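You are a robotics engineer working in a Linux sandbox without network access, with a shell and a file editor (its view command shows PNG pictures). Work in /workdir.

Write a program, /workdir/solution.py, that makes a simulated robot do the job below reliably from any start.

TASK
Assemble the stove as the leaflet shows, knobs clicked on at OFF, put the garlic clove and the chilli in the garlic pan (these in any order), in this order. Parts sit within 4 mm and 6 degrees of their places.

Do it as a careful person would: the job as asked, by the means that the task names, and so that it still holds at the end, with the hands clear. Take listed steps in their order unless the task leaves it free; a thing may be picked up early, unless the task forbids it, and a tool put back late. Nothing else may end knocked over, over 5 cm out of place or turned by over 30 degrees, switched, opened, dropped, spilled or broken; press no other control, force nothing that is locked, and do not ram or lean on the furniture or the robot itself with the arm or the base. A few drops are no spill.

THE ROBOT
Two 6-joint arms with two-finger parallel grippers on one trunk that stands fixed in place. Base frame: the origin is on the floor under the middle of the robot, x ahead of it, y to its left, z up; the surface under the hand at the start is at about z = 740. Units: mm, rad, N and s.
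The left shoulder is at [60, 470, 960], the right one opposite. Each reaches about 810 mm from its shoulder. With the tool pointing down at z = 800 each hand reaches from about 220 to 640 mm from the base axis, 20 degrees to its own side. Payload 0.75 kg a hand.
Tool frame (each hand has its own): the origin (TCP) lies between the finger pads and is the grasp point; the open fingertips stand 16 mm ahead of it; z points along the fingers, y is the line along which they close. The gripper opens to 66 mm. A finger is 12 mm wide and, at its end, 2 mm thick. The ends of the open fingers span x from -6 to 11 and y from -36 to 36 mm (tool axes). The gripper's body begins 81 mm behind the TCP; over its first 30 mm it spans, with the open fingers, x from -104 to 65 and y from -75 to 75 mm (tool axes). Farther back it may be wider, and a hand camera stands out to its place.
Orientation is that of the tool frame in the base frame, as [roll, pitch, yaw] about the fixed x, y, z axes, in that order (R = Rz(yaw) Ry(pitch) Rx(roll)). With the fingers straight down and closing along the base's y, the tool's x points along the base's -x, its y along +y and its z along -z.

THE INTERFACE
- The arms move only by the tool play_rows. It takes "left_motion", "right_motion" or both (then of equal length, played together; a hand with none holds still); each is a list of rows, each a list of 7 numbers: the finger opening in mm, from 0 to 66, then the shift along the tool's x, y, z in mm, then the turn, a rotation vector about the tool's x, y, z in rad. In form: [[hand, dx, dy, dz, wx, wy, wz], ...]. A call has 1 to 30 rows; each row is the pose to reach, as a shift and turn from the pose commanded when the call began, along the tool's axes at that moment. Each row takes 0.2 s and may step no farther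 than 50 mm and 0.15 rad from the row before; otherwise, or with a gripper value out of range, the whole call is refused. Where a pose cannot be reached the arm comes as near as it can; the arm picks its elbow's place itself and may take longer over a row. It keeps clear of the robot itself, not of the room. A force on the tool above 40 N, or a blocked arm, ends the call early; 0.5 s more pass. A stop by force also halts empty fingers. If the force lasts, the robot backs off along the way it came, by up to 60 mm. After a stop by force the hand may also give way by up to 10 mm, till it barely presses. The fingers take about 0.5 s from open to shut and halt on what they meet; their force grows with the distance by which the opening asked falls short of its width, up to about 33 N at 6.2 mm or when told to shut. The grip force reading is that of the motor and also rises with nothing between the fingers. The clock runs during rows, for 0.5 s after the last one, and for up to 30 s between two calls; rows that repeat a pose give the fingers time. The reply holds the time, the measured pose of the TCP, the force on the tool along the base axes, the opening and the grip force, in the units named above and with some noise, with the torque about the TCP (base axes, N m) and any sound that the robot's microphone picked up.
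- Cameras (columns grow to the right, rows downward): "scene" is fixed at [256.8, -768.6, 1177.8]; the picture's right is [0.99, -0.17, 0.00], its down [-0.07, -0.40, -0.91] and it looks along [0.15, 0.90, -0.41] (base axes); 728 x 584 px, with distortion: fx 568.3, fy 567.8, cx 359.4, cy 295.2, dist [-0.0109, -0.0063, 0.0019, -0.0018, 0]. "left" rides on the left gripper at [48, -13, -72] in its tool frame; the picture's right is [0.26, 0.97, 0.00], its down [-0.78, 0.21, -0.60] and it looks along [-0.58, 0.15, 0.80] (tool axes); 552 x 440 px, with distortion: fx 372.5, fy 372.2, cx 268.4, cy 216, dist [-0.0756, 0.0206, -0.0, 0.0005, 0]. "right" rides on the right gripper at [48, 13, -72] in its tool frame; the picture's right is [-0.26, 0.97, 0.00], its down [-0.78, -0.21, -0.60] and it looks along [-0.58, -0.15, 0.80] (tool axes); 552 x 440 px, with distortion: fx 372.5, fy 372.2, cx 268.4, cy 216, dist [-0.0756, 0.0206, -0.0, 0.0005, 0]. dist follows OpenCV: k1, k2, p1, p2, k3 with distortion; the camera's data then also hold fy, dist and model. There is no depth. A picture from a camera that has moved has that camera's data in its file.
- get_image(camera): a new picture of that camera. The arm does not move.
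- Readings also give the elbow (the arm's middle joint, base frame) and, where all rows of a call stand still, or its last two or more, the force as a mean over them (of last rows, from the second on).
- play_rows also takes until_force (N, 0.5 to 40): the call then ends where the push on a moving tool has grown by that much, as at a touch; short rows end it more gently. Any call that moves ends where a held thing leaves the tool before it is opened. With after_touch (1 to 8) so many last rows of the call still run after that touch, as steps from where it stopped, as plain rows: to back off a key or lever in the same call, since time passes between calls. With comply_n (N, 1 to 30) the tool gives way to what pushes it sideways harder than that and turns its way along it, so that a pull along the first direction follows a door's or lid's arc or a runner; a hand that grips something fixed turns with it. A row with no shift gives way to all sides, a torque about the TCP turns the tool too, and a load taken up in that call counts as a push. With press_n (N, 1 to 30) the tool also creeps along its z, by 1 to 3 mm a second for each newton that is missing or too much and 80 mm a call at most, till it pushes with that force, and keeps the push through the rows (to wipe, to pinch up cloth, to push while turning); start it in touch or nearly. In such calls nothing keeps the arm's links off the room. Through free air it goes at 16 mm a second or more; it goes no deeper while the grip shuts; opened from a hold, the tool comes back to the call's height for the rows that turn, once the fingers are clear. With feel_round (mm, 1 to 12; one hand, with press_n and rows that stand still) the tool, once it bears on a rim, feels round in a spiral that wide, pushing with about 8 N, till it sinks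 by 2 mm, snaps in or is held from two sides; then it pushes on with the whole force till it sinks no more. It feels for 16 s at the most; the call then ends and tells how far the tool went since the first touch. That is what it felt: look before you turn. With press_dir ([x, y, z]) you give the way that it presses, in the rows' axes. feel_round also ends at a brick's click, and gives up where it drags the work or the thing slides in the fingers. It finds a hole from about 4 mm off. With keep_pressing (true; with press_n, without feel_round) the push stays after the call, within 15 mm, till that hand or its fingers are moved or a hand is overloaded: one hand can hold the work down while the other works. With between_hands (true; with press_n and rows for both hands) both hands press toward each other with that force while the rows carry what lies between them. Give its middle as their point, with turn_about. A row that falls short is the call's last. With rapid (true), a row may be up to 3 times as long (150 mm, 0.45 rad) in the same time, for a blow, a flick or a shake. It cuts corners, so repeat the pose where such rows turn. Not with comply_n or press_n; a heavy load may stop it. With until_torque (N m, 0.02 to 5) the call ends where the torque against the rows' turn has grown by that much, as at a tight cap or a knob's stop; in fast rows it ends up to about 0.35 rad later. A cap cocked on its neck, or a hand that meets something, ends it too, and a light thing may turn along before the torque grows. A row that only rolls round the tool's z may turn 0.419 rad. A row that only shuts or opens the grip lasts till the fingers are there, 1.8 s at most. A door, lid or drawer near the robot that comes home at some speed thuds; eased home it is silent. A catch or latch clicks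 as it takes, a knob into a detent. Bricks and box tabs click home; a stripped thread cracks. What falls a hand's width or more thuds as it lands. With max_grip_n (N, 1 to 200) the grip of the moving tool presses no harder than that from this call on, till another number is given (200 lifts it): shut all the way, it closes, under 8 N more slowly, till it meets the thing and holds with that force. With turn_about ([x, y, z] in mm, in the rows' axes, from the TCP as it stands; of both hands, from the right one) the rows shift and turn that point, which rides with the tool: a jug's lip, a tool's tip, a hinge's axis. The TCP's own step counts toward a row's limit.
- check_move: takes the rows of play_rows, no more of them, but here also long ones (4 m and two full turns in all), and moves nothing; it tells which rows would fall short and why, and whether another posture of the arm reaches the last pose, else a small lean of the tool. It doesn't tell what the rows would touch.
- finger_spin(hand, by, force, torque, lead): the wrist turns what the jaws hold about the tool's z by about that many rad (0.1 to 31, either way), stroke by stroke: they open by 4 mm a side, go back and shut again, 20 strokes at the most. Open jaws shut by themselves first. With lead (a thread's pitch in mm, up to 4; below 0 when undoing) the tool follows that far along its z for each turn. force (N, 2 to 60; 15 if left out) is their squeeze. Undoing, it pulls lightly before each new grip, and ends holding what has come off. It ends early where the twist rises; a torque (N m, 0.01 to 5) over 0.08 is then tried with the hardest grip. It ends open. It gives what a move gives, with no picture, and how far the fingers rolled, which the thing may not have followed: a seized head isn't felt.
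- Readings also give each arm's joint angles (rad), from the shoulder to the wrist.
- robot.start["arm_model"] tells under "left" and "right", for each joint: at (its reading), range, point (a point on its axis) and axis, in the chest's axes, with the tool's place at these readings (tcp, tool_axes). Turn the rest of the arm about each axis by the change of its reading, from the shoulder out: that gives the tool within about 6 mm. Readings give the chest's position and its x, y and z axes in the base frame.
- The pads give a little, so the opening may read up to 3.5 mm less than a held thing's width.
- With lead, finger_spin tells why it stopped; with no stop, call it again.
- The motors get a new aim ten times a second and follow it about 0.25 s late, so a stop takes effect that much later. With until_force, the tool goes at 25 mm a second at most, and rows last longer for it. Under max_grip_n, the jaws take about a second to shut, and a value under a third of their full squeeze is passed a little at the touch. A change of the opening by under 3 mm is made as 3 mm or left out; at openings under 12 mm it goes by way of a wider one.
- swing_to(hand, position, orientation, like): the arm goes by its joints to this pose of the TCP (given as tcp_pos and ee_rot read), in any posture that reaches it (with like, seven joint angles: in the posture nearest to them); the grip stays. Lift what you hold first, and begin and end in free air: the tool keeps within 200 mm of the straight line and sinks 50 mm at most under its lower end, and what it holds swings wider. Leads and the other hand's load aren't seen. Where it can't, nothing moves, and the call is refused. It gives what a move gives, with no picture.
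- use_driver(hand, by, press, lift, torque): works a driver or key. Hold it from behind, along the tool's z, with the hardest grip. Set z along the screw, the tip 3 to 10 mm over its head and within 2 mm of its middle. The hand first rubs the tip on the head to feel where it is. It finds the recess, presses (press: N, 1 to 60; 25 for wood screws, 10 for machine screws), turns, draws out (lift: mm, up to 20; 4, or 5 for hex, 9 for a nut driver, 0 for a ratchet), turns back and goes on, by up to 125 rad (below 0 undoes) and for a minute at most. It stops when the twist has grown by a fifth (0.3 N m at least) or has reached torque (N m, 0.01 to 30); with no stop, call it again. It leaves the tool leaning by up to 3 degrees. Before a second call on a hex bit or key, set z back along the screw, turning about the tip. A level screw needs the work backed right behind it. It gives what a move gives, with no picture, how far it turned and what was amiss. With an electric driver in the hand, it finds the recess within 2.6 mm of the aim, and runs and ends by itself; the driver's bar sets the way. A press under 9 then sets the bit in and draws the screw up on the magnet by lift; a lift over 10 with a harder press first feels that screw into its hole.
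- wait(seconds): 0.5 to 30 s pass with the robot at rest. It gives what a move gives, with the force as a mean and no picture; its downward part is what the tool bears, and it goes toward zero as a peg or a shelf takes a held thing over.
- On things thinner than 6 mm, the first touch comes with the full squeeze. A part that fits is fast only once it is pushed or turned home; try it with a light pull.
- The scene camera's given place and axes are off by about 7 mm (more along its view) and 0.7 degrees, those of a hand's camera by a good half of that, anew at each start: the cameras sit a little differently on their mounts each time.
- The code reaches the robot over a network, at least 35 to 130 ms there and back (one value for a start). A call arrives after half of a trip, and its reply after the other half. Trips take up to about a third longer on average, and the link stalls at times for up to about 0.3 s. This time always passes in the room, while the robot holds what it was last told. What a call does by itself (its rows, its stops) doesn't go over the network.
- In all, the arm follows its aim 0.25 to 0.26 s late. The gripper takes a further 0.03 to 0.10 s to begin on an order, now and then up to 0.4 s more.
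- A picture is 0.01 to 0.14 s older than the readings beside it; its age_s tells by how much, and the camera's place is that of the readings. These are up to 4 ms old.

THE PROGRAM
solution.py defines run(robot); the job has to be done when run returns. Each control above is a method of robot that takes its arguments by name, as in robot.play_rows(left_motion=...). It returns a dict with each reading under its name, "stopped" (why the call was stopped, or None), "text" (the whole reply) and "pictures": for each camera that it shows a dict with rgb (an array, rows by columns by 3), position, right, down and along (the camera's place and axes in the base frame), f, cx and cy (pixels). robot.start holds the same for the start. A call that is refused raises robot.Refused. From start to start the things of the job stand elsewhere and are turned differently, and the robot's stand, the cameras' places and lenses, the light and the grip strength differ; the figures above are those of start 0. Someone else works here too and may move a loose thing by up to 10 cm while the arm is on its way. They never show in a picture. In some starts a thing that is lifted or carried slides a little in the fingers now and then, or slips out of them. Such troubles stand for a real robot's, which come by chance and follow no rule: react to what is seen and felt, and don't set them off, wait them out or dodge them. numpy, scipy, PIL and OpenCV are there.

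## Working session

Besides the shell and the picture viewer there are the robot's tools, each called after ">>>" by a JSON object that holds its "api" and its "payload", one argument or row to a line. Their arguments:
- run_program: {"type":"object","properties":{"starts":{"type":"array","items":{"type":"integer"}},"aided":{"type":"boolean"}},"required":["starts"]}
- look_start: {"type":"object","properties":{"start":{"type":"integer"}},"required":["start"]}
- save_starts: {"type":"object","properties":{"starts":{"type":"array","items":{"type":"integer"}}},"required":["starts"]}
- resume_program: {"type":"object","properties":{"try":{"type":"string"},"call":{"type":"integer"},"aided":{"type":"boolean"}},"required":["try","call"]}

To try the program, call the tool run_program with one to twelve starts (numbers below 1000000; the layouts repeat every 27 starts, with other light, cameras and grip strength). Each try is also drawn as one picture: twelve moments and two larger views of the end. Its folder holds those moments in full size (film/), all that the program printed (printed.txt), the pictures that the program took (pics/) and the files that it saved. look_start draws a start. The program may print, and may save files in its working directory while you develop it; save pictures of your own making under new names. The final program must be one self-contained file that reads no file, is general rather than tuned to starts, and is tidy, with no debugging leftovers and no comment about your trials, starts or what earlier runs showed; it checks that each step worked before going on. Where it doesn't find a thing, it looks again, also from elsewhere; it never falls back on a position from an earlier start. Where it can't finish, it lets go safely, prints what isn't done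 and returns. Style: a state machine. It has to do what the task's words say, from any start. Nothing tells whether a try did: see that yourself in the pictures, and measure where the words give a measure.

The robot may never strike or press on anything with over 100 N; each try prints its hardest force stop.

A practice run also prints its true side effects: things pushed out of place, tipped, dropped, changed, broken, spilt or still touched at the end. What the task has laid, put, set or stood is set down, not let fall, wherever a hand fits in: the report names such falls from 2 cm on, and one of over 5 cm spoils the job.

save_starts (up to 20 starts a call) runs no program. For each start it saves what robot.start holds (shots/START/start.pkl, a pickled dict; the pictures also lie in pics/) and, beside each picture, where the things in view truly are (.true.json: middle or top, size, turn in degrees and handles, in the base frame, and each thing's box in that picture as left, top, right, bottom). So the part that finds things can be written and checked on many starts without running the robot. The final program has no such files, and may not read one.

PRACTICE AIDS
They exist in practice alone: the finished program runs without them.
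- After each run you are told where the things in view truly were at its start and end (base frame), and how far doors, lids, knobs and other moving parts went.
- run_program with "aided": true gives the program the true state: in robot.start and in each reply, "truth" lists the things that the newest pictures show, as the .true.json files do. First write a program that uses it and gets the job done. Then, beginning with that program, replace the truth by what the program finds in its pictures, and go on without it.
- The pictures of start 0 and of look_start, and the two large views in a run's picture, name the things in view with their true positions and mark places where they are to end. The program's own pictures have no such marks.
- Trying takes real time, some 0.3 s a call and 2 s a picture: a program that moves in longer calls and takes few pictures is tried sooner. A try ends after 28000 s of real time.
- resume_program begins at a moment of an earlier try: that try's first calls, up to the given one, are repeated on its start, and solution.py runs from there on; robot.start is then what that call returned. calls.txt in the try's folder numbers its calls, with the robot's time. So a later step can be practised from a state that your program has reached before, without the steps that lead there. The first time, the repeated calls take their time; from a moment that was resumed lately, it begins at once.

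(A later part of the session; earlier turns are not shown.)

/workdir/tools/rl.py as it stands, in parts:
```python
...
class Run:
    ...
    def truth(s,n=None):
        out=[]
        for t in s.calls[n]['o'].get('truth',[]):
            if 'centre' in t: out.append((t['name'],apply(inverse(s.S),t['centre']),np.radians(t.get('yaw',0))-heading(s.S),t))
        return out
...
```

View /tmp/s.png

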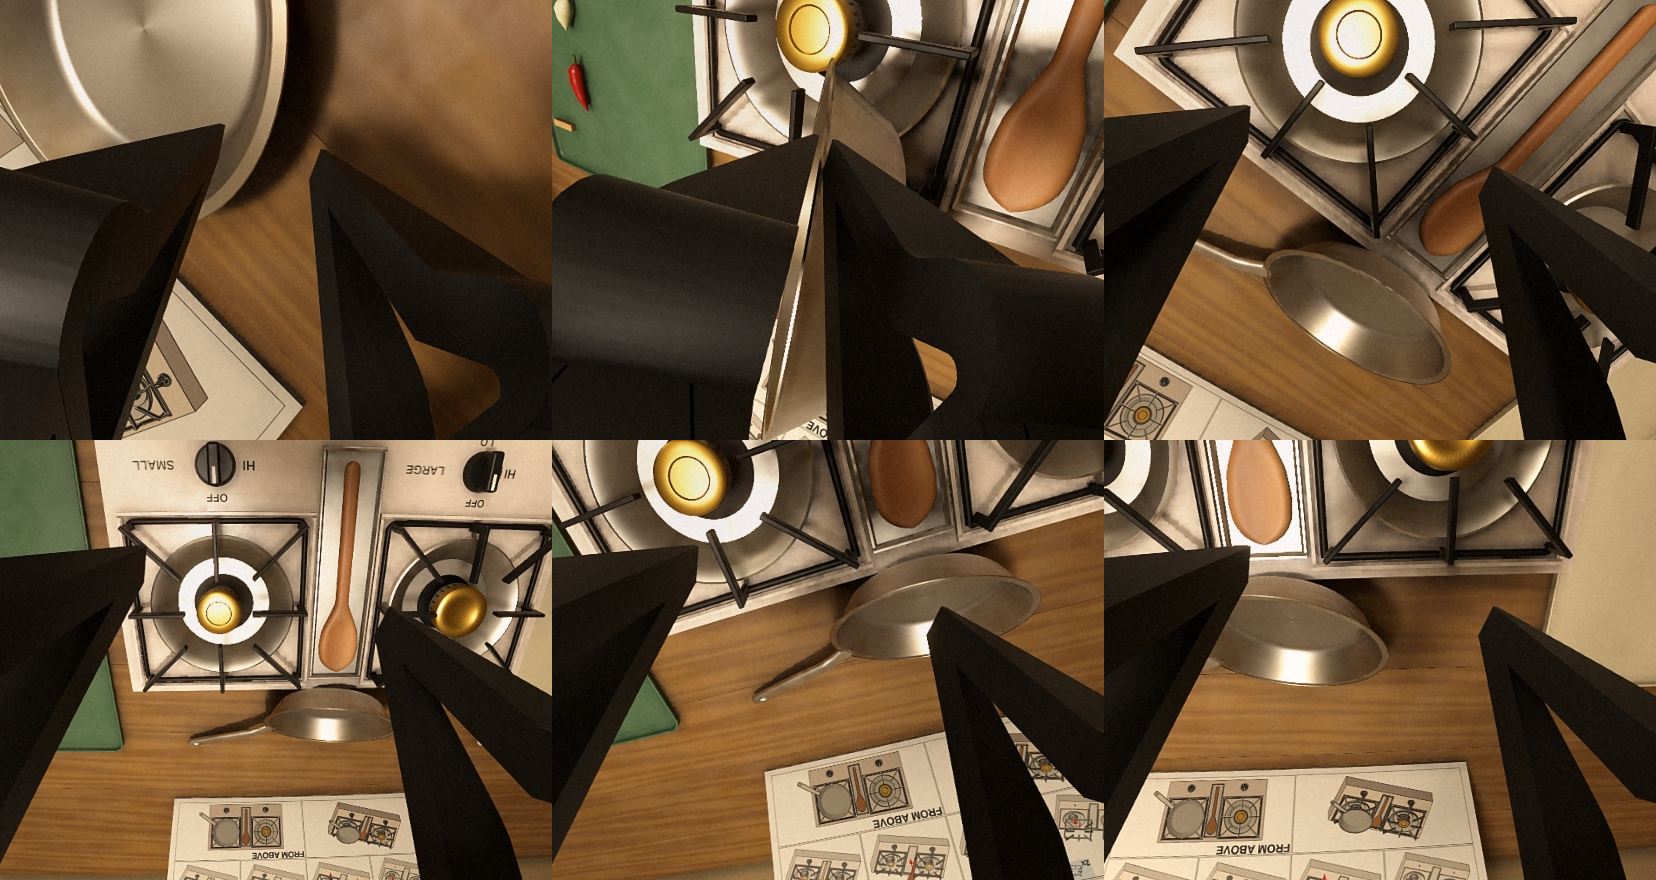

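```bash
cd /workdir/tools; cat lg.py | head -20; python3 - <<'E'
from rl import *
r=Run('52_6')
for n in range(603,622):
    c=r.calls[n]; o=c['o']
    print(n,c['name'],{k:(np.round(o[k],2).tolist() if k in o else None) for k in ('left_tcp_pos','left_ee_rot','left_gripper_width','left_contact_force')}, o.get('stopped'))
    for t in r.truth(n):
        if 'pan'==t[0][-3:]: print('    ',t[0],t[1].round(),round(np.degrees(t[2])),t[3])
E
cat /workdir/src/d_arm.py
```

```text
import pickle,sys,glob,cv2,numpy as np
sys.path.insert(0,'/workdir/tools')
from mont import mont
def rdir(run):
    r=str(run).split('_')
    return glob.glob(f'/workdir/runs/{int(r[0]):03d}_start'+(r[1] if len(r)>1 else '*'))[0]
def load(run):
    d=rdir(run)
    return [e for e in pickle.load(open(d+'/log.pkl','rb')) if e['kind']=='pic']
def bgr(e): return np.ascontiguousarray(e['pic']['rgb'][:,:,::-1])
def show(P,idx,cols=3,scale=1,out='/workdir/view/a.png'):
    ims=[]
    for k in idx:
        i=bgr(P[k]).copy(); cv2.putText(i,f"{k} {P[k]['tag']}",(4,16),0,0.6,(255,255,0),2); ims.append(i)
    cv2.imwrite(out,mont(ims,cols,scale))
if __name__=='__main__':
    P=load(sys.argv[1]); print(len(P))
    idx=eval('list('+sys.argv[2]+')') if len(sys.argv)>2 else range(len(P))
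    show(P,[i for i in idx if i<len(P)],int(sys.argv[3]) if len(sys.argv)>3 else 3,float(sys.argv[4]) if len(sys.argv)>4 else 1, sys.argv[5] if len(sys.argv)>5 else '/workdir/view/a.png')
603 get_image {'left_tcp_pos': None, 'left_ee_rot': None, 'left_gripper_width': None, 'left_contact_force': None} None
     garlic pan [273. -69. 770.] -94 {'name': 'garlic pan', 'centre': [659.0, 187.0, 770.0], 'size': [302.0, 174.0, 60.0], 'yaw': -93.0, 'tilt': 0, 'foot_top_z': [740.0, 800.0], 'handles': [[654.0, 101.0, 786.0]]}
604 play_rows {'left_tcp_pos': [632.5, 353.0, 815.5], 'left_ee_rot': [-2.6, -0.04, -2.73], 'left_gripper_width': 26.0, 'left_contact_force': [2.0, 0.1, 1.4]} None
     garlic pan [273. -69. 770.] -94 {'name': 'garlic pan', 'centre': [659.0, 187.0, 770.0], 'size': [302.0, 174.0, 60.0], 'yaw': -93.0, 'tilt': 0, 'foot_top_z': [740.0, 800.0], 'handles': [[654.0, 101.0, 786.0]]}
605 get_image {'left_tcp_pos': None, 'left_ee_rot': None, 'left_gripper_width': None, 'left_contact_force': None} None
     garlic pan [273. -69. 770.] -94 {'name': 'garlic pan', 'centre': [659.0, 187.0, 770.0], 'size': [302.0, 174.0, 60.0], 'yaw': -93.0, 'tilt': 0, 'foot_top_z': [740.0, 800.0], 'handles': [[654.0, 101.0, 786.0]]}
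606 play_rows {'left_tcp_pos': [634.9, 341.2, 794.2], 'left_ee_rot': [-2.6, -0.04, -2.74], 'left_gripper_width': 26.0, 'left_contact_force': [-8.1, 0.0, 2.0]} None
     garlic pan [273. -69. 770.] -94 {'name': 'garlic pan', 'centre': [659.0, 187.0, 770.0], 'size': [302.0, 174.0, 60.0], 'yaw': -93.0, 'tilt': 0, 'foot_top_z': [740.0, 800.0], 'handles': [[654.0, 101.0, 786.0]]}
607 play_rows {'left_tcp_pos': [635.5, 340.7, 793.2], 'left_ee_rot': [-2.6, -0.04, -2.74], 'left_gripper_width': 26.0, 'left_contact_force': [-6.7, -0.1, 0.8]} None
     garlic pan [273. -69. 770.] -94 {'name': 'garlic pan', 'centre': [659.0, 187.0, 770.0], 'size': [302.0, 174.0, 60.0], 'yaw': -93.0, 'tilt': 0, 'foot_top_z': [740.0, 800.0], 'handles': [[654.0, 101.0, 786.0]]}
608 play_rows {'left_tcp_pos': [640.2, 331.4, 772.0], 'left_ee_rot': [-2.6, -0.04, -2.74], 'left_gripper_width': 26.0, 'left_contact_force': [-7.7, 0.3, 1.8]} None
     garlic pan [273. -69. 770.] -94 {'name': 'garlic pan', 'centre': [659.0, 187.0, 770.0], 'size': [302.0, 174.0, 60.0], 'yaw': -93.0, 'tilt': 0, 'foot_top_z': [740.0, 800.0], 'handles': [[654.0, 101.0, 786.0]]}
609 play_rows {'left_tcp_pos': [640.7, 329.0, 772.5], 'left_ee_rot': [-2.6, -0.04, -2.74], 'left_gripper_width': 26.0, 'left_contact_force': [-0.6, -0.1, -1.7]} None
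     garlic pan [273. -69. 770.] -94 {'name': 'garlic pan', 'centre': [659.0, 187.0, 770.0], 'size': [302.0, 174.0, 60.0], 'yaw': -93.0, 'tilt': 0, 'foot_top_z': [740.0, 800.0], 'handles': [[654.0, 101.0, 786.0]]}
610 play_rows {'left_tcp_pos': [643.4, 327.5, 777.4], 'left_ee_rot': [-2.58, -0.04, -2.73], 'left_gripper_width': 3.7, 'left_contact_force': [-2.2, 0.4, 2.2]} None
     garlic pan [272. -70. 770.] -96 {'name': 'garlic pan', 'centre': [658.0, 186.0, 770.0], 'size': [302.0, 174.0, 60.0], 'yaw': -95.0, 'tilt': 2, 'foot_top_z': [734.0, 806.0], 'handles': [[651.0, 100.0, 783.0]]}
611 play_rows {'left_tcp_pos': [639.9, 329.2, 783.4], 'left_ee_rot': [-2.6, -0.05, -2.73], 'left_gripper_width': 3.7, 'left_contact_force': [6.0, 0.1, -8.0]} None
     garlic pan [266. -69. 770.] -97 {'name': 'garlic pan', 'centre': [652.0, 187.0, 770.0], 'size': [302.0, 174.0, 60.0], 'yaw': -96.0, 'tilt': 4, 'foot_top_z': [729.0, 812.0], 'handles': [[644.0, 101.0, 781.0]]}
612 play_rows {'left_tcp_pos': [446.2, 199.4, 967.8], 'left_ee_rot': [-2.59, -0.03, 3.02], 'left_gripper_width': 3.7, 'left_contact_force': [8.5, -1.8, -2.7]} None
     garlic pan [ 157. -114.  855.] -39 {'name': 'garlic pan', 'centre': [544.0, 140.0, 855.0], 'size': [302.0, 174.0, 60.0], 'yaw': -38.0, 'tilt': 64, 'foot_top_z': [686.0, 1025.0], 'handles': [[588.0, 90.0, 798.0]]}
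613 get_image {'left_tcp_pos': None, 'left_ee_rot': None, 'left_gripper_width': None, 'left_contact_force': None} None
     garlic pan [ 157. -114.  855.] -39 {'name': 'garlic pan', 'centre': [544.0, 140.0, 855.0], 'size': [302.0, 174.0, 60.0], 'yaw': -38.0, 'tilt': 64, 'foot_top_z': [686.0, 1025.0], 'handles': [[588.0, 90.0, 798.0]]}
614 play_rows {'left_tcp_pos': [438.5, 192.4, 951.0], 'left_ee_rot': [-2.59, -0.01, 2.97], 'left_gripper_width': 0.0, 'left_contact_force': [0.3, 0.0, 2.6]} stopped in row 3 (left hand): the held thing left the tool; the commanded pose is now the measured one
     garlic pan [211. -54. 784.] -74 {'name': 'garlic pan', 'centre': [597.0, 201.0, 784.0], 'size': [302.0, 174.0, 60.0], 'yaw': -73.0, 'tilt': 42, 'foot_top_z': [660.0, 908.0], 'handles': [[632.0, 123.0, 767.0]]}
615 swing_to {'left_tcp_pos': [438.1, 192.2, 950.7], 'left_ee_rot': [-2.59, -0.02, 2.97], 'left_gripper_width': 0.0, 'left_contact_force': [1.5, -0.1, -1.6]} None
     garlic pan [216. -54. 779.] -75 {'name': 'garlic pan', 'centre': [602.0, 201.0, 779.0], 'size': [302.0, 174.0, 60.0], 'yaw': -74.0, 'tilt': 41, 'foot_top_z': [655.0, 904.0], 'handles': [[635.0, 122.0, 761.0]]}
616 play_rows {'left_tcp_pos': [438.8, 191.9, 950.9], 'left_ee_rot': [-2.58, -0.01, 2.97], 'left_gripper_width': 26.0, 'left_contact_force': [0.4, -0.2, -0.4]} None
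     garlic pan [216. -54. 779.] -75 {'name': 'garlic pan', 'centre': [602.0, 201.0, 779.0], 'size': [302.0, 174.0, 60.0], 'yaw': -74.0, 'tilt': 41, 'foot_top_z': [655.0, 904.0], 'handles': [[635.0, 122.0, 761.0]]}
617 play_rows {'left_tcp_pos': [443.7, 212.6, 990.3], 'left_ee_rot': [-2.58, -0.01, 2.97], 'left_gripper_width': 26.0, 'left_contact_force': [-0.9, 0.4, -3.1]} None
     garlic pan [216. -54. 779.] -75 {'name': 'garlic pan', 'centre': [602.0, 201.0, 779.0], 'size': [302.0, 174.0, 60.0], 'yaw': -74.0, 'tilt': 41, 'foot_top_z': [655.0, 904.0], 'handles': [[635.0, 122.0, 761.0]]}
618 play_rows {'left_tcp_pos': [341.3, 148.1, 1108.9], 'left_ee_rot': [-3.09, -0.13, 2.37], 'left_gripper_width': 66.0, 'left_contact_force': [-5.4, 5.4, -4.4]} None
     garlic pan [216. -54. 779.] -75 {'name': 'garlic pan', 'centre': [602.0, 201.0, 779.0], 'size': [302.0, 174.0, 60.0], 'yaw': -74.0, 'tilt': 41, 'foot_top_z': [655.0, 904.0], 'handles': [[635.0, 122.0, 761.0]]}
619 get_image {'left_tcp_pos': None, 'left_ee_rot': None, 'left_gripper_width': None, 'left_contact_force': None} None
     garlic pan [216. -54. 779.] -75 {'name': 'garlic pan', 'centre': [602.0, 201.0, 779.0], 'size': [302.0, 174.0, 60.0], 'yaw': -74.0, 'tilt': 41, 'foot_top_z': [655.0, 904.0], 'handles': [[635.0, 122.0, 761.0]]}
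620 play_rows {'left_tcp_pos': [430.2, 183.2, 978.7], 'left_ee_rot': [-3.09, -0.21, 2.55], 'left_gripper_width': 66.0, 'left_contact_force': [-0.5, -1.0, 2.4]} None
     garlic pan [216. -54. 779.] -75 {'name': 'garlic pan', 'centre': [602.0, 201.0, 779.0], 'size': [302.0, 174.0, 60.0], 'yaw': -74.0, 'tilt': 41, 'foot_top_z': [655.0, 904.0], 'handles': [[635.0, 122.0, 761.0]]}
621 get_image {'left_tcp_pos': None, 'left_ee_rot': None, 'left_gripper_width': None, 'left_contact_force': None} None
     garlic pan [216. -54. 779.] -75 {'name': 'garlic pan', 'centre': [602.0, 201.0, 779.0], 'size': [302.0, 174.0, 60.0], 'yaw': -74.0, 'tilt': 41, 'foot_top_z': [655.0, 904.0], 'handles': [[635.0, 122.0, 761.0]]}


# ---------------------------------------------------------------- one arm: its calibration, moves and camera

class Calibration:
    """Where an arm's tool and camera truly are for given joint readings, in the stove's frame."""

    SPREAD = np.r_[0.01, 0.03, 0.03, 0.06, 0.06, 0.06,            # offsets of the joints
                   1e-6, 0.001, 0.001, 0.005, 0.005, 1e-6,        # their give under load
                   30, 30, 4, 0.004, 0.004, 0.1,                  # the arm's foot
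                   3.5, 2.5, 4, 0.005, 0.005, 0.005]              # the camera's mount
    GIVE = np.r_[0, 0.0003, 0, -0.005, -0.005, 0]
    JITTER = np.r_[0.3, 0.3, 0.3, 0.002, 0.002, 0.002]
    FINGER_JITTER = np.r_[0.7, 0.3, 0.3, 0.0007, 0.0007, 0.0007]

    def __init__(self, side):
        self.side, self.mirror = side, 1 if side == "right" else -1
        self.origin = np.eye(4)
        self.finger_match = None
        self.adopt(np.zeros(len(self.SPREAD)))

    def start_from(self, origin):
        self.origin = origin
        self.adopt(self.errors)

    def adopt(self, errors):
        self.errors = errors
        self.offsets, give, foot, mount = errors.reshape(4, 6)
        self.give = self.GIVE + give
        pivot = shift(*shoulder(self.mirror))
        self.foot = self.origin @ pivot @ from_vector(foot) @ inverse(pivot)
        self.mount = MOUNTS[self.side] @ from_vector(mount)

    def tool(self, joints):
        return self.foot @ forward(self.mirror, joints + self.offsets + self.give * loads(joints))

    def joints(self, tool):
        true = backward(self.mirror, inverse(self.foot) @ tool)
        return true - self.offsets - self.give * loads(true - self.offsets)

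    def solve(self, sightings):
        """Fits all errors to the fingers as seen and to (joints, match) pairs that locate the camera."""
        def weight(match, floor):
            spread = np.linalg.inv(match.information / 4 + 1e-6 * np.eye(6)) + np.diag(floor ** 2)
            return np.linalg.cholesky(np.linalg.inv(spread)).T

        weights = [weight(match, self.JITTER) for _, match in sightings]
        finger_weight = weight(self.finger_match, self.FINGER_JITTER)

        def misses(scaled):
            self.adopt(scaled * self.SPREAD)
            rows = [scaled, finger_weight @ to_vector(inverse(self.finger_match.pose) @ self.mount)]
            for (joints, match), weights_here in zip(sightings, weights):
                miss = weights_here @ to_vector(inverse(match.pose) @ self.tool(joints) @ self.mount)
                rows.append(miss / (1 + miss @ miss / 25) ** 0.4)
            return np.concatenate(rows)

        self.adopt(least_squares(misses, self.errors / self.SPREAD, method="lm").x * self.SPREAD)


class Arm:
    """Moves the tool through true poses, allowing for the sag and the friction of the joints."""

    SAG = np.array([0, 2.3, 3.0, 0, 10, 0]) * 1e-3

    def __init__(self, robot, side):
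        self.robot, self.side = robot, side
        self.calibration = Calibration(side)
        self.mirror = self.calibration.mirror
        self.drift = np.eye(4)
        self.extra_sag, self.empty_sag = np.zeros(6), np.zeros(6)
        self.friction = np.array([4, 11, 10, 3, 3, 4]) * 1e-3
        self.opening, self.heard = OPEN, ""
        self.read(robot.start)
        self.command, self.in_step = self.joints - self.sag(self.joints), False

    def read(self, reply):
        pose = shift(*reply[self.side + "_tcp_pos"])
        pose[:3, :3] = Rotation.from_euler("xyz", reply[self.side + "_ee_rot"]).as_matrix()
        self.joints = backward(self.mirror, pose)
        self.width = reply[self.side + "_gripper_width"]
        self.heard += "".join(line for line in reply.get("text", "").splitlines() if "heard" in line)
        self.reply = reply

    @property
    def pose(self):
        return self.drift @ self.calibration.tool(self.joints)

    @property
    def shoulder(self):
        return apply(self.calibration.foot, shoulder(self.mirror))

    def joints_for(self, pose):
        return self.calibration.joints(inverse(self.drift) @ pose)

    def joints_near(self, pose, joints):
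        """The posture within the limits that comes nearest to the pose on the way from these joint angles."""
        return np.clip(joints + wrap(self.joints_for(pose) - joints), JOINT_LOW - 0.03, JOINT_HIGH + 0.03)

    def reaches(self, pose):
        return within_limits(self.joints_for(pose))

    def sag(self, joints):
        return self.SAG * loads(joints) + self.extra_sag

    def play(self, commands, **options):
        """Plays joint commands as rows; tells whether all of them were played."""
        steps, last = [], self.command
        for command in commands:
            step = to_vector(inverse(forward(self.mirror, last)) @ forward(self.mirror, command))
            count = int(max(np.linalg.norm(step[:3]) / 42, np.linalg.norm(step[3:]) / 0.13)) + 1
            steps += list(np.linspace(last, command, count + 1)[1:])
            last = command
        for first in range(0, len(steps), 30):
            chunk = steps[first:first + 30]
            origin = inverse(forward(self.mirror, self.command))
            rows = [[self.opening] + to_vector(origin @ forward(self.mirror, step)).tolist() for step in chunk]
            self.read(self.robot.play_rows(**{self.side + "_motion": rows}, **options))
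            self.command = chunk[-1]
            cut_short = self.reply["stopped"] or "out of reach" in self.reply["text"]
            if cut_short or "press_n" in options:
                self.command, self.in_step = self.joints - self.sag(self.joints), False
                return not cut_short
        return True

    def synchronise(self):
        """Makes the commanded pose known again, by a swing to where the arm already is."""
        if not self.in_step:
            command = self.joints - self.sag(self.joints)
            pose = forward(self.mirror, command)
            try:
                self.read(self.robot.swing_to(hand=self.side, position=pose[:3, 3].tolist(),
                                              orientation=Rotation.from_matrix(pose[:3, :3]).as_euler("xyz").tolist()))
            except self.robot.Refused:
                return
            self.command, self.in_step = command, not self.reply["stopped"]

    def follow(self, poses, free=True, **options):
        """One row for each pose; in free air the sag and friction that show at the end are learnt."""
        resting, ways, commands = self.joints, np.zeros(6), []
        for pose in poses:
            joints = self.joints_near(pose, resting)
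            moving = np.abs(joints - resting) > 0.0015
            ways, resting = np.where(moving, np.sign(joints - resting), ways), np.where(moving, joints, resting)
            commands.append(resting - self.sag(resting) + ways * self.friction)
        done = self.play(commands + commands[-1:], **options)
        if done and free:
            miss = self.pose[:3, 3] - poses[-1][:3, 3]
            force = self.calibration.foot[:3, :3] @ self.reply[self.side + "_contact_force"]
            if np.linalg.norm(miss) > 6 and force @ unit(miss) > 9:
                return False
            surprise = np.clip(self.joints - resting, -0.02, 0.02) * np.abs(ways) * self.in_step
            self.extra_sag += 0.4 * surprise
            self.friction = np.clip(self.friction - 0.12 * surprise * ways, 0.001, 0.02)
        return done

    def line(self, start, end, step=30.0):
        change = to_vector(inverse(start) @ end)
        count = int(max(np.linalg.norm(change[:3]) / step, np.linalg.norm(change[3:]) / (step * 0.004))) + 1
        return [blend(start, end, (k + 1) / count) for k in range(count)]

    def move(self, pose, step=30.0, free=True, **options):
        return self.follow(self.line(self.pose, pose, step), free, **options)

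    def settle(self, pose, tolerance=0.8, point=(0, 0, TIPS_Z), tries=5):
        """Moves till this point of the tool lies within the tolerance of where the pose has it."""
        for _ in range(tries):
            if np.linalg.norm(apply(self.pose, point) - apply(pose, point)) < tolerance:
                break
            if not self.move(pose, 15.0):
                return False
        return True

    def grip(self, opening, force=200.0):
        """Opens or shuts the fingers with the arm at rest."""
        if self.opening > 0:
            self.empty_sag = self.extra_sag.copy()
        self.opening, self.extra_sag = float(opening), self.empty_sag.copy()
        return self.play([self.joints - self.sag(self.joints)] * 4, max_grip_n=force)

    def picture(self):
        """A new picture, with the joint readings that belong to it."""
        picture = self.robot.get_image(camera=self.side)["pictures"][self.side]
        tool = given_pose(picture) @ inverse(self.given_mount)
        self.joints = backward(self.mirror, tool)
        return picture

    @property
    def given_mount(self):
        start = self.robot.start
        tool = shift(*start[self.side + "_tcp_pos"])
        tool[:3, :3] = Rotation.from_euler("xyz", start[self.side + "_ee_rot"]).as_matrix()
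        return inverse(tool) @ given_pose(start["pictures"][self.side])

    def view(self, picture, joints):
        tool = self.drift @ self.calibration.tool(joints)
        return View(picture, tool @ self.calibration.mount).without(
            apply(tool, hull) for hull in finger_pair(FINGER_HULL, self.width))


def given_pose(picture):
    pose = shift(*picture["position"])
    axes = np.array([picture["right"], picture["down"], picture["along"]]).T
    pose[:3, :3] = Rotation.from_matrix(axes).as_matrix()
    return pose
```

```bash
cd /workdir; grep -h -A4 "PLAN pan on the small burner try" runs/05[0-2]_*/out.txt runs/04[4-9]_*/out.txt 2>/dev/null | grep "load\|grasp\|try" | cut -c1-200 | head -80; cat dev/dropper.py; cat dev/part.py
```

```text
#583 t=1255 PLAN pan on the small burner try 1 left cost 2.2 tilt 29 from (262.3 8.4 740.0|0.0 -0.0 -91) to (35.0 -130.0 844.0|0.0 0.0 -125) 
   #590 grasp CARRY w 3.5 33.0 (0.3 -0.4 -0.3|0.2 -0.1 -0)
   #593 load d[0. 0. 0.] 0.80  slid (-2.1 -0.7 -7.0|4.8 5.1 1) at (32.6 -129.6 923.2|1.6 -7.4 -125) T(35 -128 925| -122) w 2.8
#531 t=1008 PLAN pan on the small burner try 1 left cost 2.2 tilt 29 from (287.3 -34.6 739.8|0.2 0.1 -92) to (35.0 -130.0 844.0|0.0 0.0 -125) 
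   #537 grasp CARRY w 3.2 33.2 (0.4 -0.8 0.2|-0.0 -0.2 -0)
   #540 load d[0. 0. 0.] 0.93  slid (-4.0 -4.0 -7.4|4.7 1.2 -1) at (33.5 -125.7 921.5|-1.6 -5.4 -126) T(32 -128 926| -126) w 2.6
#554 t=1050 PLAN pan on the small burner try 1 left cost 2.2 tilt 29 from (299.6 37.2 739.4|0.3 0.2 -93) to (35.0 -130.0 844.0|0.0 0.0 -125) 
   #564 grasp CARRY w 3.2 32.9 (2.0 -1.6 -1.6|-0.2 0.1 -0)
   #567 load d[0. 0. 0.] 0.93  slid (-2.8 -8.0 -8.6|5.4 2.3 -3) at (29.6 -124.0 924.4|-1.3 -6.4 -128) T(30 -126 928| -127) w 2.9
#505 t=1030 PLAN pan on the small burner try 1 left cost 4.1 tilt 29 from (255.6 -181.0 739.0|0.2 -0.2 85) to (35.0 -130.0 844.0|0.0 0.0 60) 
   #511 grasp CARRY w 4.2 33.4 (0.9 -1.7 0.4|-0.1 0.2 0)
   #515 load d[0. 0. 0.] 0.93  slid (1.2 6.0 -5.4|-4.9 0.6 -5) at (28.7 -128.7 895.4|-2.7 -4.5 55) T(33 -130 899| 57) w 3.8
#528 t=1099 PLAN pan on the small burner try 2 left cost 2.3 tilt 29 from (35.1 -131.5 844.0|0.0 0.0 60) to (35.0 -130.0 844.0|0.0 0.0 -125) 
   #537 grasp CARRY w 4.8 33.0 (-0.3 -0.9 0.1|-0.0 0.2 -0)
   #541 load d[0. 0. 0.] 0.75  slid (-3.1 3.2 -12.5|8.2 -2.7 2) at (36.7 -126.6 914.6|-7.4 -6.5 -123) T(35 -122 917| -127) w 3.5
#525 t=1042 PLAN pan on the small burner try 1 left cost 3.6 tilt 29 from (246.5 14.5 740.0|-0.2 0.0 -89) to (35.0 -130.0 844.0|0.0 0.0 -125) 
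   #531 grasp CARRY w 8.8 33.2 (-0.0 -0.6 0.1|-0.2 -0.0 -0)
   #535 load d[0. 0. 0.] 0.83  slid (-6.8 3.3 -13.9|12.5 0.0 2) at (35.1 -132.1 911.7|-7.0 -11.3 -123) T(35 -128 913| -124) w 4.0
#540 t=1037 PLAN pan on the small burner try 1 left cost 1.9 tilt 29 from (277.1 -4.8 739.2|0.0 0.0 -94) to (35.0 -130.0 844.0|0.0 0.0 -125) 
   #545 grasp CARRY w 4.1 32.8 (0.1 0.5 -0.5|-0.0 -0.0 0)
   #548 load d[0. 0. 0.] 0.92  slid (-3.7 -3.8 -8.7|5.3 0.7 -2) at (31.8 -126.3 922.7|-2.6 -5.2 -127) T(31 -128 927| -128) w 3.8
#548 t=1046 PLAN pan on the small burner try 1 left cost 2.2 tilt 29 from (256.7 -17.2 739.8|-0.0 0.0 -88) to (35.0 -130.0 844.0|0.0 0.0 -125) 
   #554 grasp CARRY w 2.9 32.6 (-0.8 0.6 1.3|-0.1 0.0 0)
   #557 load d[0. 0. 0.] 0.92  slid (-5.0 -5.0 -4.3|4.2 0.3 -3) at (29.8 -127.6 924.7|-1.8 -4.0 -128) T(31 -129 928| -127) w 2.6
#584 t=1134 PLAN pan on the small burner try 1 left cost 3.5 tilt 29 from (246.5 31.4 740.0|-0.1 0.2 -89) to (35.0 -130.0 844.0|0.0 0.0 -125) 
   #594 grasp CARRY w 8.0 33.0 (0.5 -1.3 -1.3|0.1 0.2 -0)
   #598 load d[0. 0. 0.] 0.86  slid (-4.6 4.6 -16.2|11.9 -0.8 3) at (36.2 -133.8 912.1|-7.8 -9.9 -123) T(36 -128 915| -124) w 4.0
#540 t=1125 PLAN pan on the small burner try 1 left cost 4.1 tilt 29 from (255.7 -180.2 739.6|0.1 -0.2 85) to (35.0 -130.0 844.0|0.0 0.0 60) 
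   #550 grasp CARRY w 4.3 32.9 (-1.1 0.2 -1.8|0.0 0.0 -0)
   #554 load d[0. 0. 0.] 0.85  slid (1.7 -0.5 -1.3|-1.7 0.7 -0) at (32.6 -129.8 895.5|-1.0 -1.8 60) T(32 -130 892| 60) w 3.8
#571 t=1203 PLAN pan on the small burner try 2 left cost 2.3 tilt 29 from (36.0 -130.3 844.0|0.0 0.0 60) to (35.0 -130.0 844.0|0.0 0.0 -125) 
   #581 grasp CARRY w 4.3 32.9 (-1.5 -3.0 1.1|-0.5 0.8 -1)
   #585 load d[0. 0. 0.] 0.81  slid (-8.3 -3.5 -8.6|7.2 -1.9 -2) at (37.8 -124.9 919.6|-6.1 -5.9 -126) T(39 -126 923| -126) w 3.6
#622 t=1349 PLAN pan on the small burner try 1 left cost 2.7 tilt 29 from (266.2 -12.4 739.2|0.3 0.1 -94) to (35.0 -130.0 844.0|0.0 0.0 -125) 
   #628 grasp CARRY w 3.6 33.3 (-0.3 -0.9 1.1|-0.0 -0.0 -0)
   #631 load d[0. 0. 0.] 0.88  slid (-4.3 -6.3 -6.2|6.4 -0.4 -3) at (31.4 -124.6 920.7|-3.5 -5.7 -128) T(31 -127 924| -130) w 3.4
#592 t=1175 PLAN pan on the small burner try 1 left cost 2.2 tilt 29 from (280.1 4.8 739.9|0.1 0.1 -90) to (35.0 -130.0 844.0|0.0 0.0 -125) 
   #597 grasp CARRY w 4.5 33.1 (0.1 0.3 -0.4|-0.3 0.0 0)
   #600 load d[0. 0. 0.] 0.95  slid (-2.2 -6.8 -7.7|4.4 1.5 -3) at (29.6 -127.0 921.6|-1.7 -5.1 -129) T(31 -127 924| -128) w 3.8
#603 t=1183 PLAN pan on the small burner try 1 left cost 1.9 tilt 29 from (277.0 -4.8 739.7|-0.0 0.1 -94) to (35.0 -130.0 844.0|0.0 0.0 -125) 
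   #610 grasp CARRY w 3.7 33.3 (-0.5 0.0 0.8|-0.0 -0.2 0)
   #613 load d[0. 0. 0.] 0.75  slid (-6.4 -0.3 -12.5|9.4 5.3 1) at (45.1 -127.3 921.5|-1.3 -10.7 -123) T(127 -63 891| -39) w 3.7
#587 t=1054 PLAN pan on the small burner try 1 left cost 3.2 tilt 29 from (246.4 31.5 740.1|-0.0 0.2 -89) to (35.0 -130.0 844.0|0.0 0.0 -125) 
   #592 grasp CARRY w 8.5 28.4 (0.1 -1.2 -0.4|-0.1 0.3 -0)
   #596 load d[0. 0. 0.] 0.88  slid (-9.1 -4.0 -13.9|9.6 -0.1 -2) at (28.4 -126.4 905.6|-5.4 -8.8 -128) T(34 -129 906| -123) w 4.1
def _missing(self):
    kinds = [step.kind for step in leaflet()]
    known = [thing.kind for thing in self.scene.things if thing.headed]
    return [kind for kind in dict.fromkeys(kinds) if known.count(kind) < kinds.count(kind)]
Job.missing = _missing
def tweak(job): job.steps = [job.steps[k] for k in STEPS]
RNG = np.random.default_rng(int(time.time() * 1000)); DROPS = {}
_travel = Job.travel
def travel(self, arm, goal):
    step = self.step
    if self.held is None or DROPS.get(step, 0) >= MOST_DROPS or step.thing.kind.waist or RNG.random() < 0.45: return _travel(self, arm, goal)
    DROPS[step] = DROPS.get(step, 0) + 1
    arm.synchronise(); arm.drift = np.eye(4); poses = route(arm, self.scene, goal, self.load(), 0); arm.follow(poses[:RNG.integers(1, len(poses))]); up = arm.pose; a = 0
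    for _ in range(30 * TILTED):
        a = RNG.choice([-1, 1]) * RNG.uniform(0.4, 1.1); pose = moved(up, (0, 0, 15)) @ (turn(y=a) if RNG.random() < 0.5 else turn(x=a))
        if arm.reaches(pose) and self.scene.room([pose], HAND_BODY) > 10: arm.move(pose); break
    arm.grip(OPEN); note("#%d DROP" % ROBOT.n, step.name, "by %.0f" % np.degrees(a), P(self.load().pose))
    raise Stopped
Job.travel = travel
_seek = Job.seek
def seek(self):
    r = _seek(self)
    if r is State.FINISH: note("LOST"); self.step.done = True; self.steps.remove(self.step); return State.PLAN
    return r
Job.seek = seek
_plan2 = Job.plan
def plan2(self):
    r = _plan2(self)
    if r is State.FINISH: note("SKIP"); self.steps.remove(self.step); return State.PLAN
    return r
Job.plan = plan2
MOST_STOPS = 60
STEPS, MOST_DROPS, TILTED = range(14), 1, False
MOST_TRIES = 6
def _missing(self):
    kinds = [step.kind for step in leaflet()]
    known = [thing.kind for thing in self.scene.things if thing.headed]
    return [kind for kind in dict.fromkeys(kinds) if known.count(kind) < kinds.count(kind)]
Job.missing = _missing
def tweak(job): job.steps = [job.steps[k] for k in STEPS]
STEPS = [0, 1]
```

```bash
cd /workdir; cat tools/core.py; cat src/b_vision.py
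```

```text
import glob,pickle,sys
for _f in sorted(glob.glob('/workdir/src/[a-y]_*.py')): exec(compile(open(_f).read(),_f,'exec'))
np.set_printoptions(precision=2, suppress=True, linewidth=200)
sys.path.insert(0,'/workdir/tools')
from mont import mont
def given(pic):
    T=shift(*pic['position']); T[:3,:3]=Rotation.from_matrix(np.array([pic['right'],pic['down'],pic['along']]).T).as_matrix(); return T
def camT(c):
    T=shift(*c.p); T[:3,:3]=c.R; return T
def overlay(v,edges,T,size=None,pad=10,reach=2,flip=True):
    E=edges.at(T).seen_from(v.pose[:3,3]); px,n,seen,found=v.trace(E,reach); uv=v.project(E.points); good=(found>0)&(np.linalg.norm(px-uv,axis=1)<1.2)
    im=v.rgb[...,::-1].astype(np.uint8).copy(); im[v.clear<0.5]=im[v.clear<0.5]//2+np.uint8([50,0,0]); lo=np.zeros(2); k=1
    if size and seen.any():
        lo=uv[seen].min(0)-pad; k=size/(uv[seen].max(0)+pad-lo).max()
        im=cv2.warpAffine(im,np.array([[k,0,-lo[0]*k],[0,k,-lo[1]*k]]),(size,size),flags=cv2.INTER_CUBIC)
    for p,g in zip((uv[seen]-lo)*k,good[seen]): cv2.circle(im,tuple(p.round().astype(int).tolist()),1,(0,255,0) if g else (255,0,255),-1)
    return np.ascontiguousarray(im[::-1,::-1]) if flip else im


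# ---------------------------------------------------------------- edge models and their fit to pictures

ANY, LIGHT, DARK, WARM, COLD, CREAM = 0, 1, -1, 2, -2, 3
FAINT, GLARE = 0.02, 233
WARMTH, CREAMINESS = TINTS = np.array([[1, -0.35, -0.65], [0.35, 0.9, -0.85]], np.float32)


class Edges:
    """Points on a thing's edges, in its own frame.

    Each has a direction, a kind (the side to its left as seen from above is LIGHT, DARK, WARM, COLD, CREAM or
    ANY) and the normal of a face that has to be turned to the camera for it to show. A point with a girth lies on the
    axis of a round rod and shows that far to its left.
    """

    def __init__(self, points, directions, kinds, faces=(0, 0, 1), girths=0.0):
        self.points = np.asarray(points, float)
        self.directions, self.faces = (np.broadcast_to(np.asarray(each, float), self.points.shape)
                                       for each in (directions, faces))
        self.kinds, self.girths = (np.broadcast_to(each, len(self.points)) for each in (kinds, girths))

    def __add__(self, other):
        return joined([self, other])

    def __getitem__(self, chosen):
        return Edges(*(array[chosen] for array in self.arrays()))

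    def arrays(self):
        return self.points, self.directions, self.kinds, self.faces, self.girths

    def at(self, pose):
        axes = pose[:3, :3].T
        return Edges(apply(pose, self.points), self.directions @ axes, self.kinds, self.faces @ axes, self.girths)

    def seen_from(self, eye):
        left = unit(np.cross(self.directions, self.points - eye))
        return Edges(self.points + self.girths[:, None] * left, self.directions, self.kinds, self.faces)


class Figure(Edges):
    """The outline of a body of convex pieces, each given by its corners, from whichever side it is seen.

    The body is of this kind; details are further edges on its faces.
    """

    COUNT = 72

    def __init__(self, pieces, kind, *details):
        self.pieces, self.kind, self.details = pieces, kind, details
        super().__init__(*self.seen_from(np.array([0, 0, 300.0])).arrays())

    def seen_from(self, eye):
        axes = np.linalg.svd([eye])[2]
        across = np.array([axes[1], np.cross(unit(eye), axes[1])]).T

        def flat(points):
            return (points @ across / (1 - points @ eye / (eye @ eye))[:, None]).astype(np.float32)

        hulls = [piece[cv2.convexHull(flat(piece), returnPoints=False)[:, 0]] for piece in self.pieces]
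        lines = []
        for hull in hulls:
            ends = np.r_[hull, hull[:1]]
            lengths = np.r_[0, np.linalg.norm(np.diff(flat(ends), axis=0), axis=1).cumsum()]
            places = np.arange(0, lengths[-1], 1.5)
            points = np.stack([np.interp(places, lengths, axis) for axis in ends.T], 1)
            ways = unit(np.diff(ends, axis=0))[np.searchsorted(lengths, places, "right") - 1]
            others = [flat(other) for other in hulls if other is not hull]
            outside = [all(cv2.pointPolygonTest(other, point, True) < 0.3 for other in others)
                       for point in flat(points).tolist()]
            lines.append(Edges(points, ways, self.kind, eye)[np.array(outside)])
        outline = joined(lines)
        return joined([outline[np.linspace(0, len(outline.points) - 1, self.COUNT).astype(int)], *self.details])


def joined(pieces):
    return Edges(*map(np.concatenate, zip(*(piece.arrays() for piece in pieces))))


def path(corners, z=None, kind=ANY, step=4.0, face=(0, 0, 1), closed=False):
    corners = np.array(corners, float)
    if z is not None:
        corners = np.c_[corners, np.full(len(corners), z)]
    if closed:
        corners = np.r_[corners, corners[:1]]
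    pieces = []
    for start, end in zip(corners, corners[1:]):
        count = max(1, round(np.linalg.norm(end - start) / step))
        parts = (np.arange(count)[:, None] + 0.5) / count
        pieces.append(Edges(start + (end - start) * parts, unit(end - start), kind, face))
    return joined(pieces)


def rod(start, end, radius, kind=ANY, step=4.0):
    """Both outlines of a round rod that is of this kind."""
    axis = path([start, end], step=step)
    return joined(Edges(axis.points, axis.directions, -side * kind, girths=side * radius) for side in (1, -1))


def rounded(corners, z, kind, step=2.5):
    """The outline of a body with a rounded edge; corners are (x, y, rounding), counter-clockwise."""
    line = path(corners, step=step, closed=True)
    along = unit(line.directions * [1, 1, 0])
    roundings = line.points[:, 2]
    core = line.points * [1, 1, 0] + [0, 0, z] + np.cross([0, 0, 1], along) * roundings[:, None]
    return Edges(core, along, kind, girths=-roundings)


def ring(radius, z, kind=ANY, outward=0.0, up=1.0, count=48):
    """A level circle, inside to the left; outward and up give the face that it belongs to."""
    angles = np.arange(count) * 2 * np.pi / count
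    radial = np.c_[np.cos(angles), np.sin(angles), np.zeros(count)]
    return Edges(radial * radius + [0, 0, z], np.cross([0, 0, 1], radial), kind, radial * outward + [0, 0, up])


def rounded_ring(radius, z, rounding, kind, count):
    core = ring(radius - rounding, z, count=count)
    return Edges(core.points, core.directions, kind, girths=-rounding)


class Match:
    """A fitted pose with its information matrix; for each view and edge point, whether the point faces the
    camera, whether it is in view, and the strength of the edge that lies where it should."""

    def __init__(self, pose, information, facing, visible, strengths):
        self.pose, self.information = pose, information
        self.facing, self.visible, self.strengths = facing, visible, strengths
        self.seen, self.found = self.shares(slice(None), FAINT)

    def shares(self, points, contrast):
        """The share of these points that is in view, and the share of that which shows with this contrast."""
        visible = self.visible[:, points].sum()
        found = np.minimum(self.strengths[:, points] / contrast, 1).sum()
        return visible / max(self.facing[:, points].sum(), 1), found / max(visible, 1)


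class View:
    """One picture and the pose of the camera that took it."""

    def __init__(self, picture, pose):
        self.pose = pose
        self.light = cv2.GaussianBlur(picture["rgb"].astype(np.float32) ** 2, (0, 0), 0.8)
        self.rgb = np.sqrt(self.light)
        self.tones = np.log(self.rgb + 25)
        self.lens = np.array([[picture["f"], 0, picture["cx"]], [0, picture["fy"], picture["cy"]], [0, 0, 1]])
        self.distortion = np.array(picture["dist"], float)
        self.clear = np.zeros(self.rgb.shape[:2], np.float32)
        self.clear[2:-2, 2:-2] = 1

    def project(self, points):
        local = apply(inverse(self.pose), points)
        depth = np.maximum(local[..., 2], 1.0)
        x, y = local[..., 0] / depth, local[..., 1] / depth
        k1, k2, p1, p2 = self.distortion[:4]
        square = np.minimum(x * x + y * y, 1.6)
        gain = 1 + k1 * square + k2 * square * square
        bent = np.stack([x * gain + 2 * p1 * x * y + p2 * (square + 2 * x * x),
                         y * gain + p1 * (square + 2 * y * y) + 2 * p2 * x * y], -1)
        pixels = np.clip(bent * np.diag(self.lens)[:2] + self.lens[:2, 2], -9999, 9999)
        return np.where(local[..., 2:] > 1, pixels, -9999)

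    @staticmethod
    def sample(image, pixels):
        grid = pixels.astype(np.float32).reshape(len(pixels), -1, 2)
        values = cv2.remap(image, grid, None, cv2.INTER_LINEAR, borderMode=cv2.BORDER_REPLICATE)
        return values.reshape(pixels.shape[:-1] + image.shape[2:])

    def shows(self, points):
        return self.sample(self.clear, self.project(points)) > 0.99

    def off_hue(self, pixels, hue):
        """Which pixels show ratios of red to green and to blue beyond these bounds; glare may pale a colour."""
        colours = self.sample(self.rgb, pixels) + 8
        ratios, glare = colours[..., :1] / colours[..., 1:], colours[..., 1:2] > GLARE
        return ((ratios < hue[0]) & ~glare | (ratios > hue[1])).any(-1) & (self.sample(self.clear, pixels) > 0.99)

    def without(self, hulls, margin=4):
        """This view with the parts left out that lie behind these sets of points."""
        view = copy.copy(self)
        view.clear = self.clear.copy()
        for points in hulls:
            points = points[apply(inverse(self.pose), points)[:, 2] > 5]
            if len(points) >= 3:
                outline = cv2.convexHull(self.project(points).round().astype(np.int32))
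                cv2.fillConvexPoly(view.clear, outline, 0)
                cv2.polylines(view.clear, [outline], True, 0, 2 * margin)
        return view

    def facing(self, edges):
        return (unit(self.pose[:3, 3] - edges.points) * unit(edges.faces)).sum(1) > 0.1

    def trace(self, edges, reach):
        """Seeks each edge point across its direction: pixels, normals, which are in view, strengths."""
        pixels = self.project(edges.points)
        along = unit(self.project(edges.points + 0.5 * edges.directions) - pixels)
        normals = np.c_[along[:, 1], -along[:, 0]]
        steps = np.arange(-reach - 1, reach + 1.1, 0.5)
        line = pixels[:, None] + normals[:, None] * steps[:, None]
        profile = sum(self.sample(self.light, line + aside * along[:, None]) for aside in (-1.2, 0, 1.2)) / 3
        level = cv2.dilate(profile, np.ones((1, 13)))[:, 1:-1]
        slope = (profile[:, 2:] - profile[:, :-2]) / (2 * level + 50 * np.sqrt(level) + 100)
        kinds = edges.kinds[:, None]
        tint = np.einsum("psc,pc->ps", np.log(np.sqrt(profile) + 25), np.where(kinds == CREAM, CREAMINESS, WARMTH))
        signed = np.sign(kinds) * np.where(np.abs(kinds) >= WARM, tint[:, 2:] - tint[:, :-2], slope.mean(2))
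        strength = np.where(kinds == ANY, np.sqrt((slope ** 2).mean(2)), signed)
        steps, clear = steps[1:-1], self.sample(self.clear, line[:, 1:-1]) > 0.99
        peaks = np.zeros(strength.shape, bool)
        peaks[:, 1:-1] = (strength[:, 1:-1] >= strength[:, 2:]) & (strength[:, 1:-1] > strength[:, :-2])
        merit = np.where(peaks & clear & (strength > FAINT),
                         np.sqrt(np.abs(strength)) * np.exp(-0.5 * (steps / reach) ** 2), 0)
        rows, best = np.arange(len(pixels)), np.clip(merit.argmax(1), 1, len(steps) - 2)
        before, top, after = (strength[rows, best + k] for k in (-1, 0, 1))
        bend = np.minimum(before - 2 * top + after, -1e-9)
        offsets = steps[best] + np.clip(0.25 * (before - after) / bend, -0.5, 0.5)
        seen = self.facing(edges) & clear[:, len(steps) // 2]
        return pixels + normals * offsets[:, None], normals, seen, top * seen * (merit[rows, best] > 0)

    def locate(self, edges, spread, reaches):
        """Refines the camera's own pose by edges that are known to stand still."""
        match = fit([self], edges.at(inverse(self.pose)), self.pose, spread, reaches)
        match.pose = self.pose @ inverse(match.pose) @ self.pose
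        return match

    def plan(self, centre, z, radius, cell):
        """Pixels of a level square as seen from above; rows run along x and columns along y."""
        steps = np.arange(-round(radius / cell), round(radius / cell) + 1) * cell
        return self.project(np.stack(np.broadcast_arrays(centre[0] + steps[:, None], centre[1] + steps, z), -1))

    def edge_fields(self, centre, z, radius, cell):
        """For such a square: where it is in view, its edges by doubled angle, its steps of light and of each tint."""
        pixels = self.plan(centre, z, radius, cell)
        clear = cv2.erode((self.sample(self.clear, pixels) > 0.99).astype(np.float32), np.ones((3, 3)))
        tones = cv2.GaussianBlur(self.sample(self.tones, pixels), (0, 0), 0.7)
        dx, dy = np.gradient(tones, axis=(0, 1))
        gain = clear / ((dx * dx + dy * dy).mean(2) + 0.03 ** 2)
        fields = [(dx * dx - dy * dy).mean(2) * gain, (2 * dx * dy).mean(2) * gain]
        fields += [slope.mean(2) * np.sqrt(gain) for slope in (dx, dy)]
        for slopes in ((dx @ tint, dy @ tint) for tint in TINTS):
            fields += [slope * clear / np.hypot(np.hypot(*slopes), 0.03) for slope in slopes]
        return [clear] + [cv2.GaussianBlur(field, (0, 0), 0.7) for field in fields]

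    def search(self, edges, centre, radius, stances, cell, count=6, share=0.7, hue=None):
        """The likeliest poses, within radius of centre, of a thing that lies in one of the stances at that height."""
        patterns = []
        for stance in stances:
            pattern = edges.seen_from(apply(inverse(stance), self.pose[:3, 3] - centre)).at(stance)
            patterns.append(pattern[(unit(pattern.faces)[:, 2] > 0.3) & (np.abs(pattern.directions[:, 2]) < 0.7)])
        points = joined(patterns).points
        if not len(points):
            return []
        border = int(np.linalg.norm(points[:, :2], axis=1).max() / cell) + 2
        half = max(1, round(radius / cell))
        size = 2 * half + 1
        fields = {level: self.edge_fields(centre, centre[2] + 2 * level, (half + border) * cell, cell)
                  for level in set(np.round(points[:, 2] / 2))}
        scores = np.zeros((len(stances), size, size), np.float32)
        for score, pattern in zip(scores, patterns):
            seen = np.zeros_like(score)
            corners = np.round(pattern.points[:, :2] / cell).astype(int) + border
            for (row, column), (ny, nx, _), kind, level in zip(corners, unit(pattern.directions * [1, -1, 0]).tolist(),
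                                                                pattern.kinds, np.round(pattern.points[:, 2] / 2)):
                clear, cosine, sine, *steps = (field[row:row + size, column:column + size] for field in fields[level])
                if kind == ANY:
                    score += (nx * nx - ny * ny) * cosine + 2 * nx * ny * sine
                else:
                    along_x, along_y = steps[2 * abs(kind) - 2:2 * abs(kind)]
                    score += float(np.sign(kind)) * (nx * along_x + ny * along_y)
                seen += clear
            score /= np.maximum(seen, share * len(corners) + 1e-3)
        if hue:
            wrong = self.off_hue(self.plan(centre, centre[2] + points[:, 2].mean(), half * cell, cell), hue)
            scores *= cv2.blur(wrong.astype(np.float32), (5, 5)) < 0.7
        poses, apart, crowd = [], max(2, border // 4), np.zeros((size, size))
        for _ in range(count):
            k, row, column = np.unravel_index(scores.argmax(), scores.shape)
            if scores[k, row, column] < 0.15:
                break
            poses.append(moved(stances[k], np.add(centre, [(row - half) * cell, (column - half) * cell, 0])))
            alike = np.linalg.norm((np.array(stances) - stances[k])[:, :3, :3], axis=(1, 2)) < 0.7
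            rows, columns = (slice(max(0, middle - apart), middle + apart + 1) for middle in (row, column))
            crowd[rows, columns] += 1
            scores[alike, rows, columns] = scores[:, crowd > 4] = 0
        return poses


def fit(views, edges, pose, spread, reaches, start=(0,) * 6):
    """Refines a thing's pose; spread is how far it may be off, as three shifts and three turns of its own.

    A seventh unknown is by how many pixels light and warm patches look wider than they are.
    """
    prior = np.diag(1 / np.square(np.r_[spread, reaches[-1] / 2]))
    change, sides = np.r_[start, 0.0], np.sign(edges.kinds)
    for reach in reaches:
        now = pose @ from_vector(change[:6])
        shown = [edges.seen_from(apply(inverse(now), view.pose[:3, 3])) for view in views]
        traces = [view.trace(each.at(now), reach) for view, each in zip(views, shown)]
        pixels, normals, seen, strengths = map(np.array, zip(*traces))

        def misses(vector):
            there = pose @ from_vector(vector[:6])
            places = np.array([view.project(apply(there, each.points)) for view, each in zip(views, shown)])
            return (((places - pixels) * normals).sum(2) + vector[6] * sides).ravel()

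        miss = misses(change)
        slopes = np.stack([(misses(change + 1e-4 * axis) - miss) / 1e-4 for axis in np.eye(7)], 1)
        for scale in (reach, reach / 2, reach / 3, reach / 3):
            weights = (strengths.ravel() > 0) / (1 + (miss / scale) ** 2) ** 2 / (0.4 + reach / 4) ** 2
            information = slopes.T @ (slopes * weights[:, None])
            change = change - np.linalg.solve(information + prior, slopes.T @ (weights * miss) + prior @ change)
            miss = misses(change)
    pose = pose @ from_vector(change[:6])
    facing = np.array([view.facing(each.at(pose)) for view, each in zip(views, shown)])
    information = information[:6, :6] - np.outer(information[6, :6], information[6, :6]) / (information + prior)[6, 6]
    return Match(pose, information, facing | seen, seen, strengths * (np.abs(miss) < 0.6 * reach).reshape(seen.shape))
```

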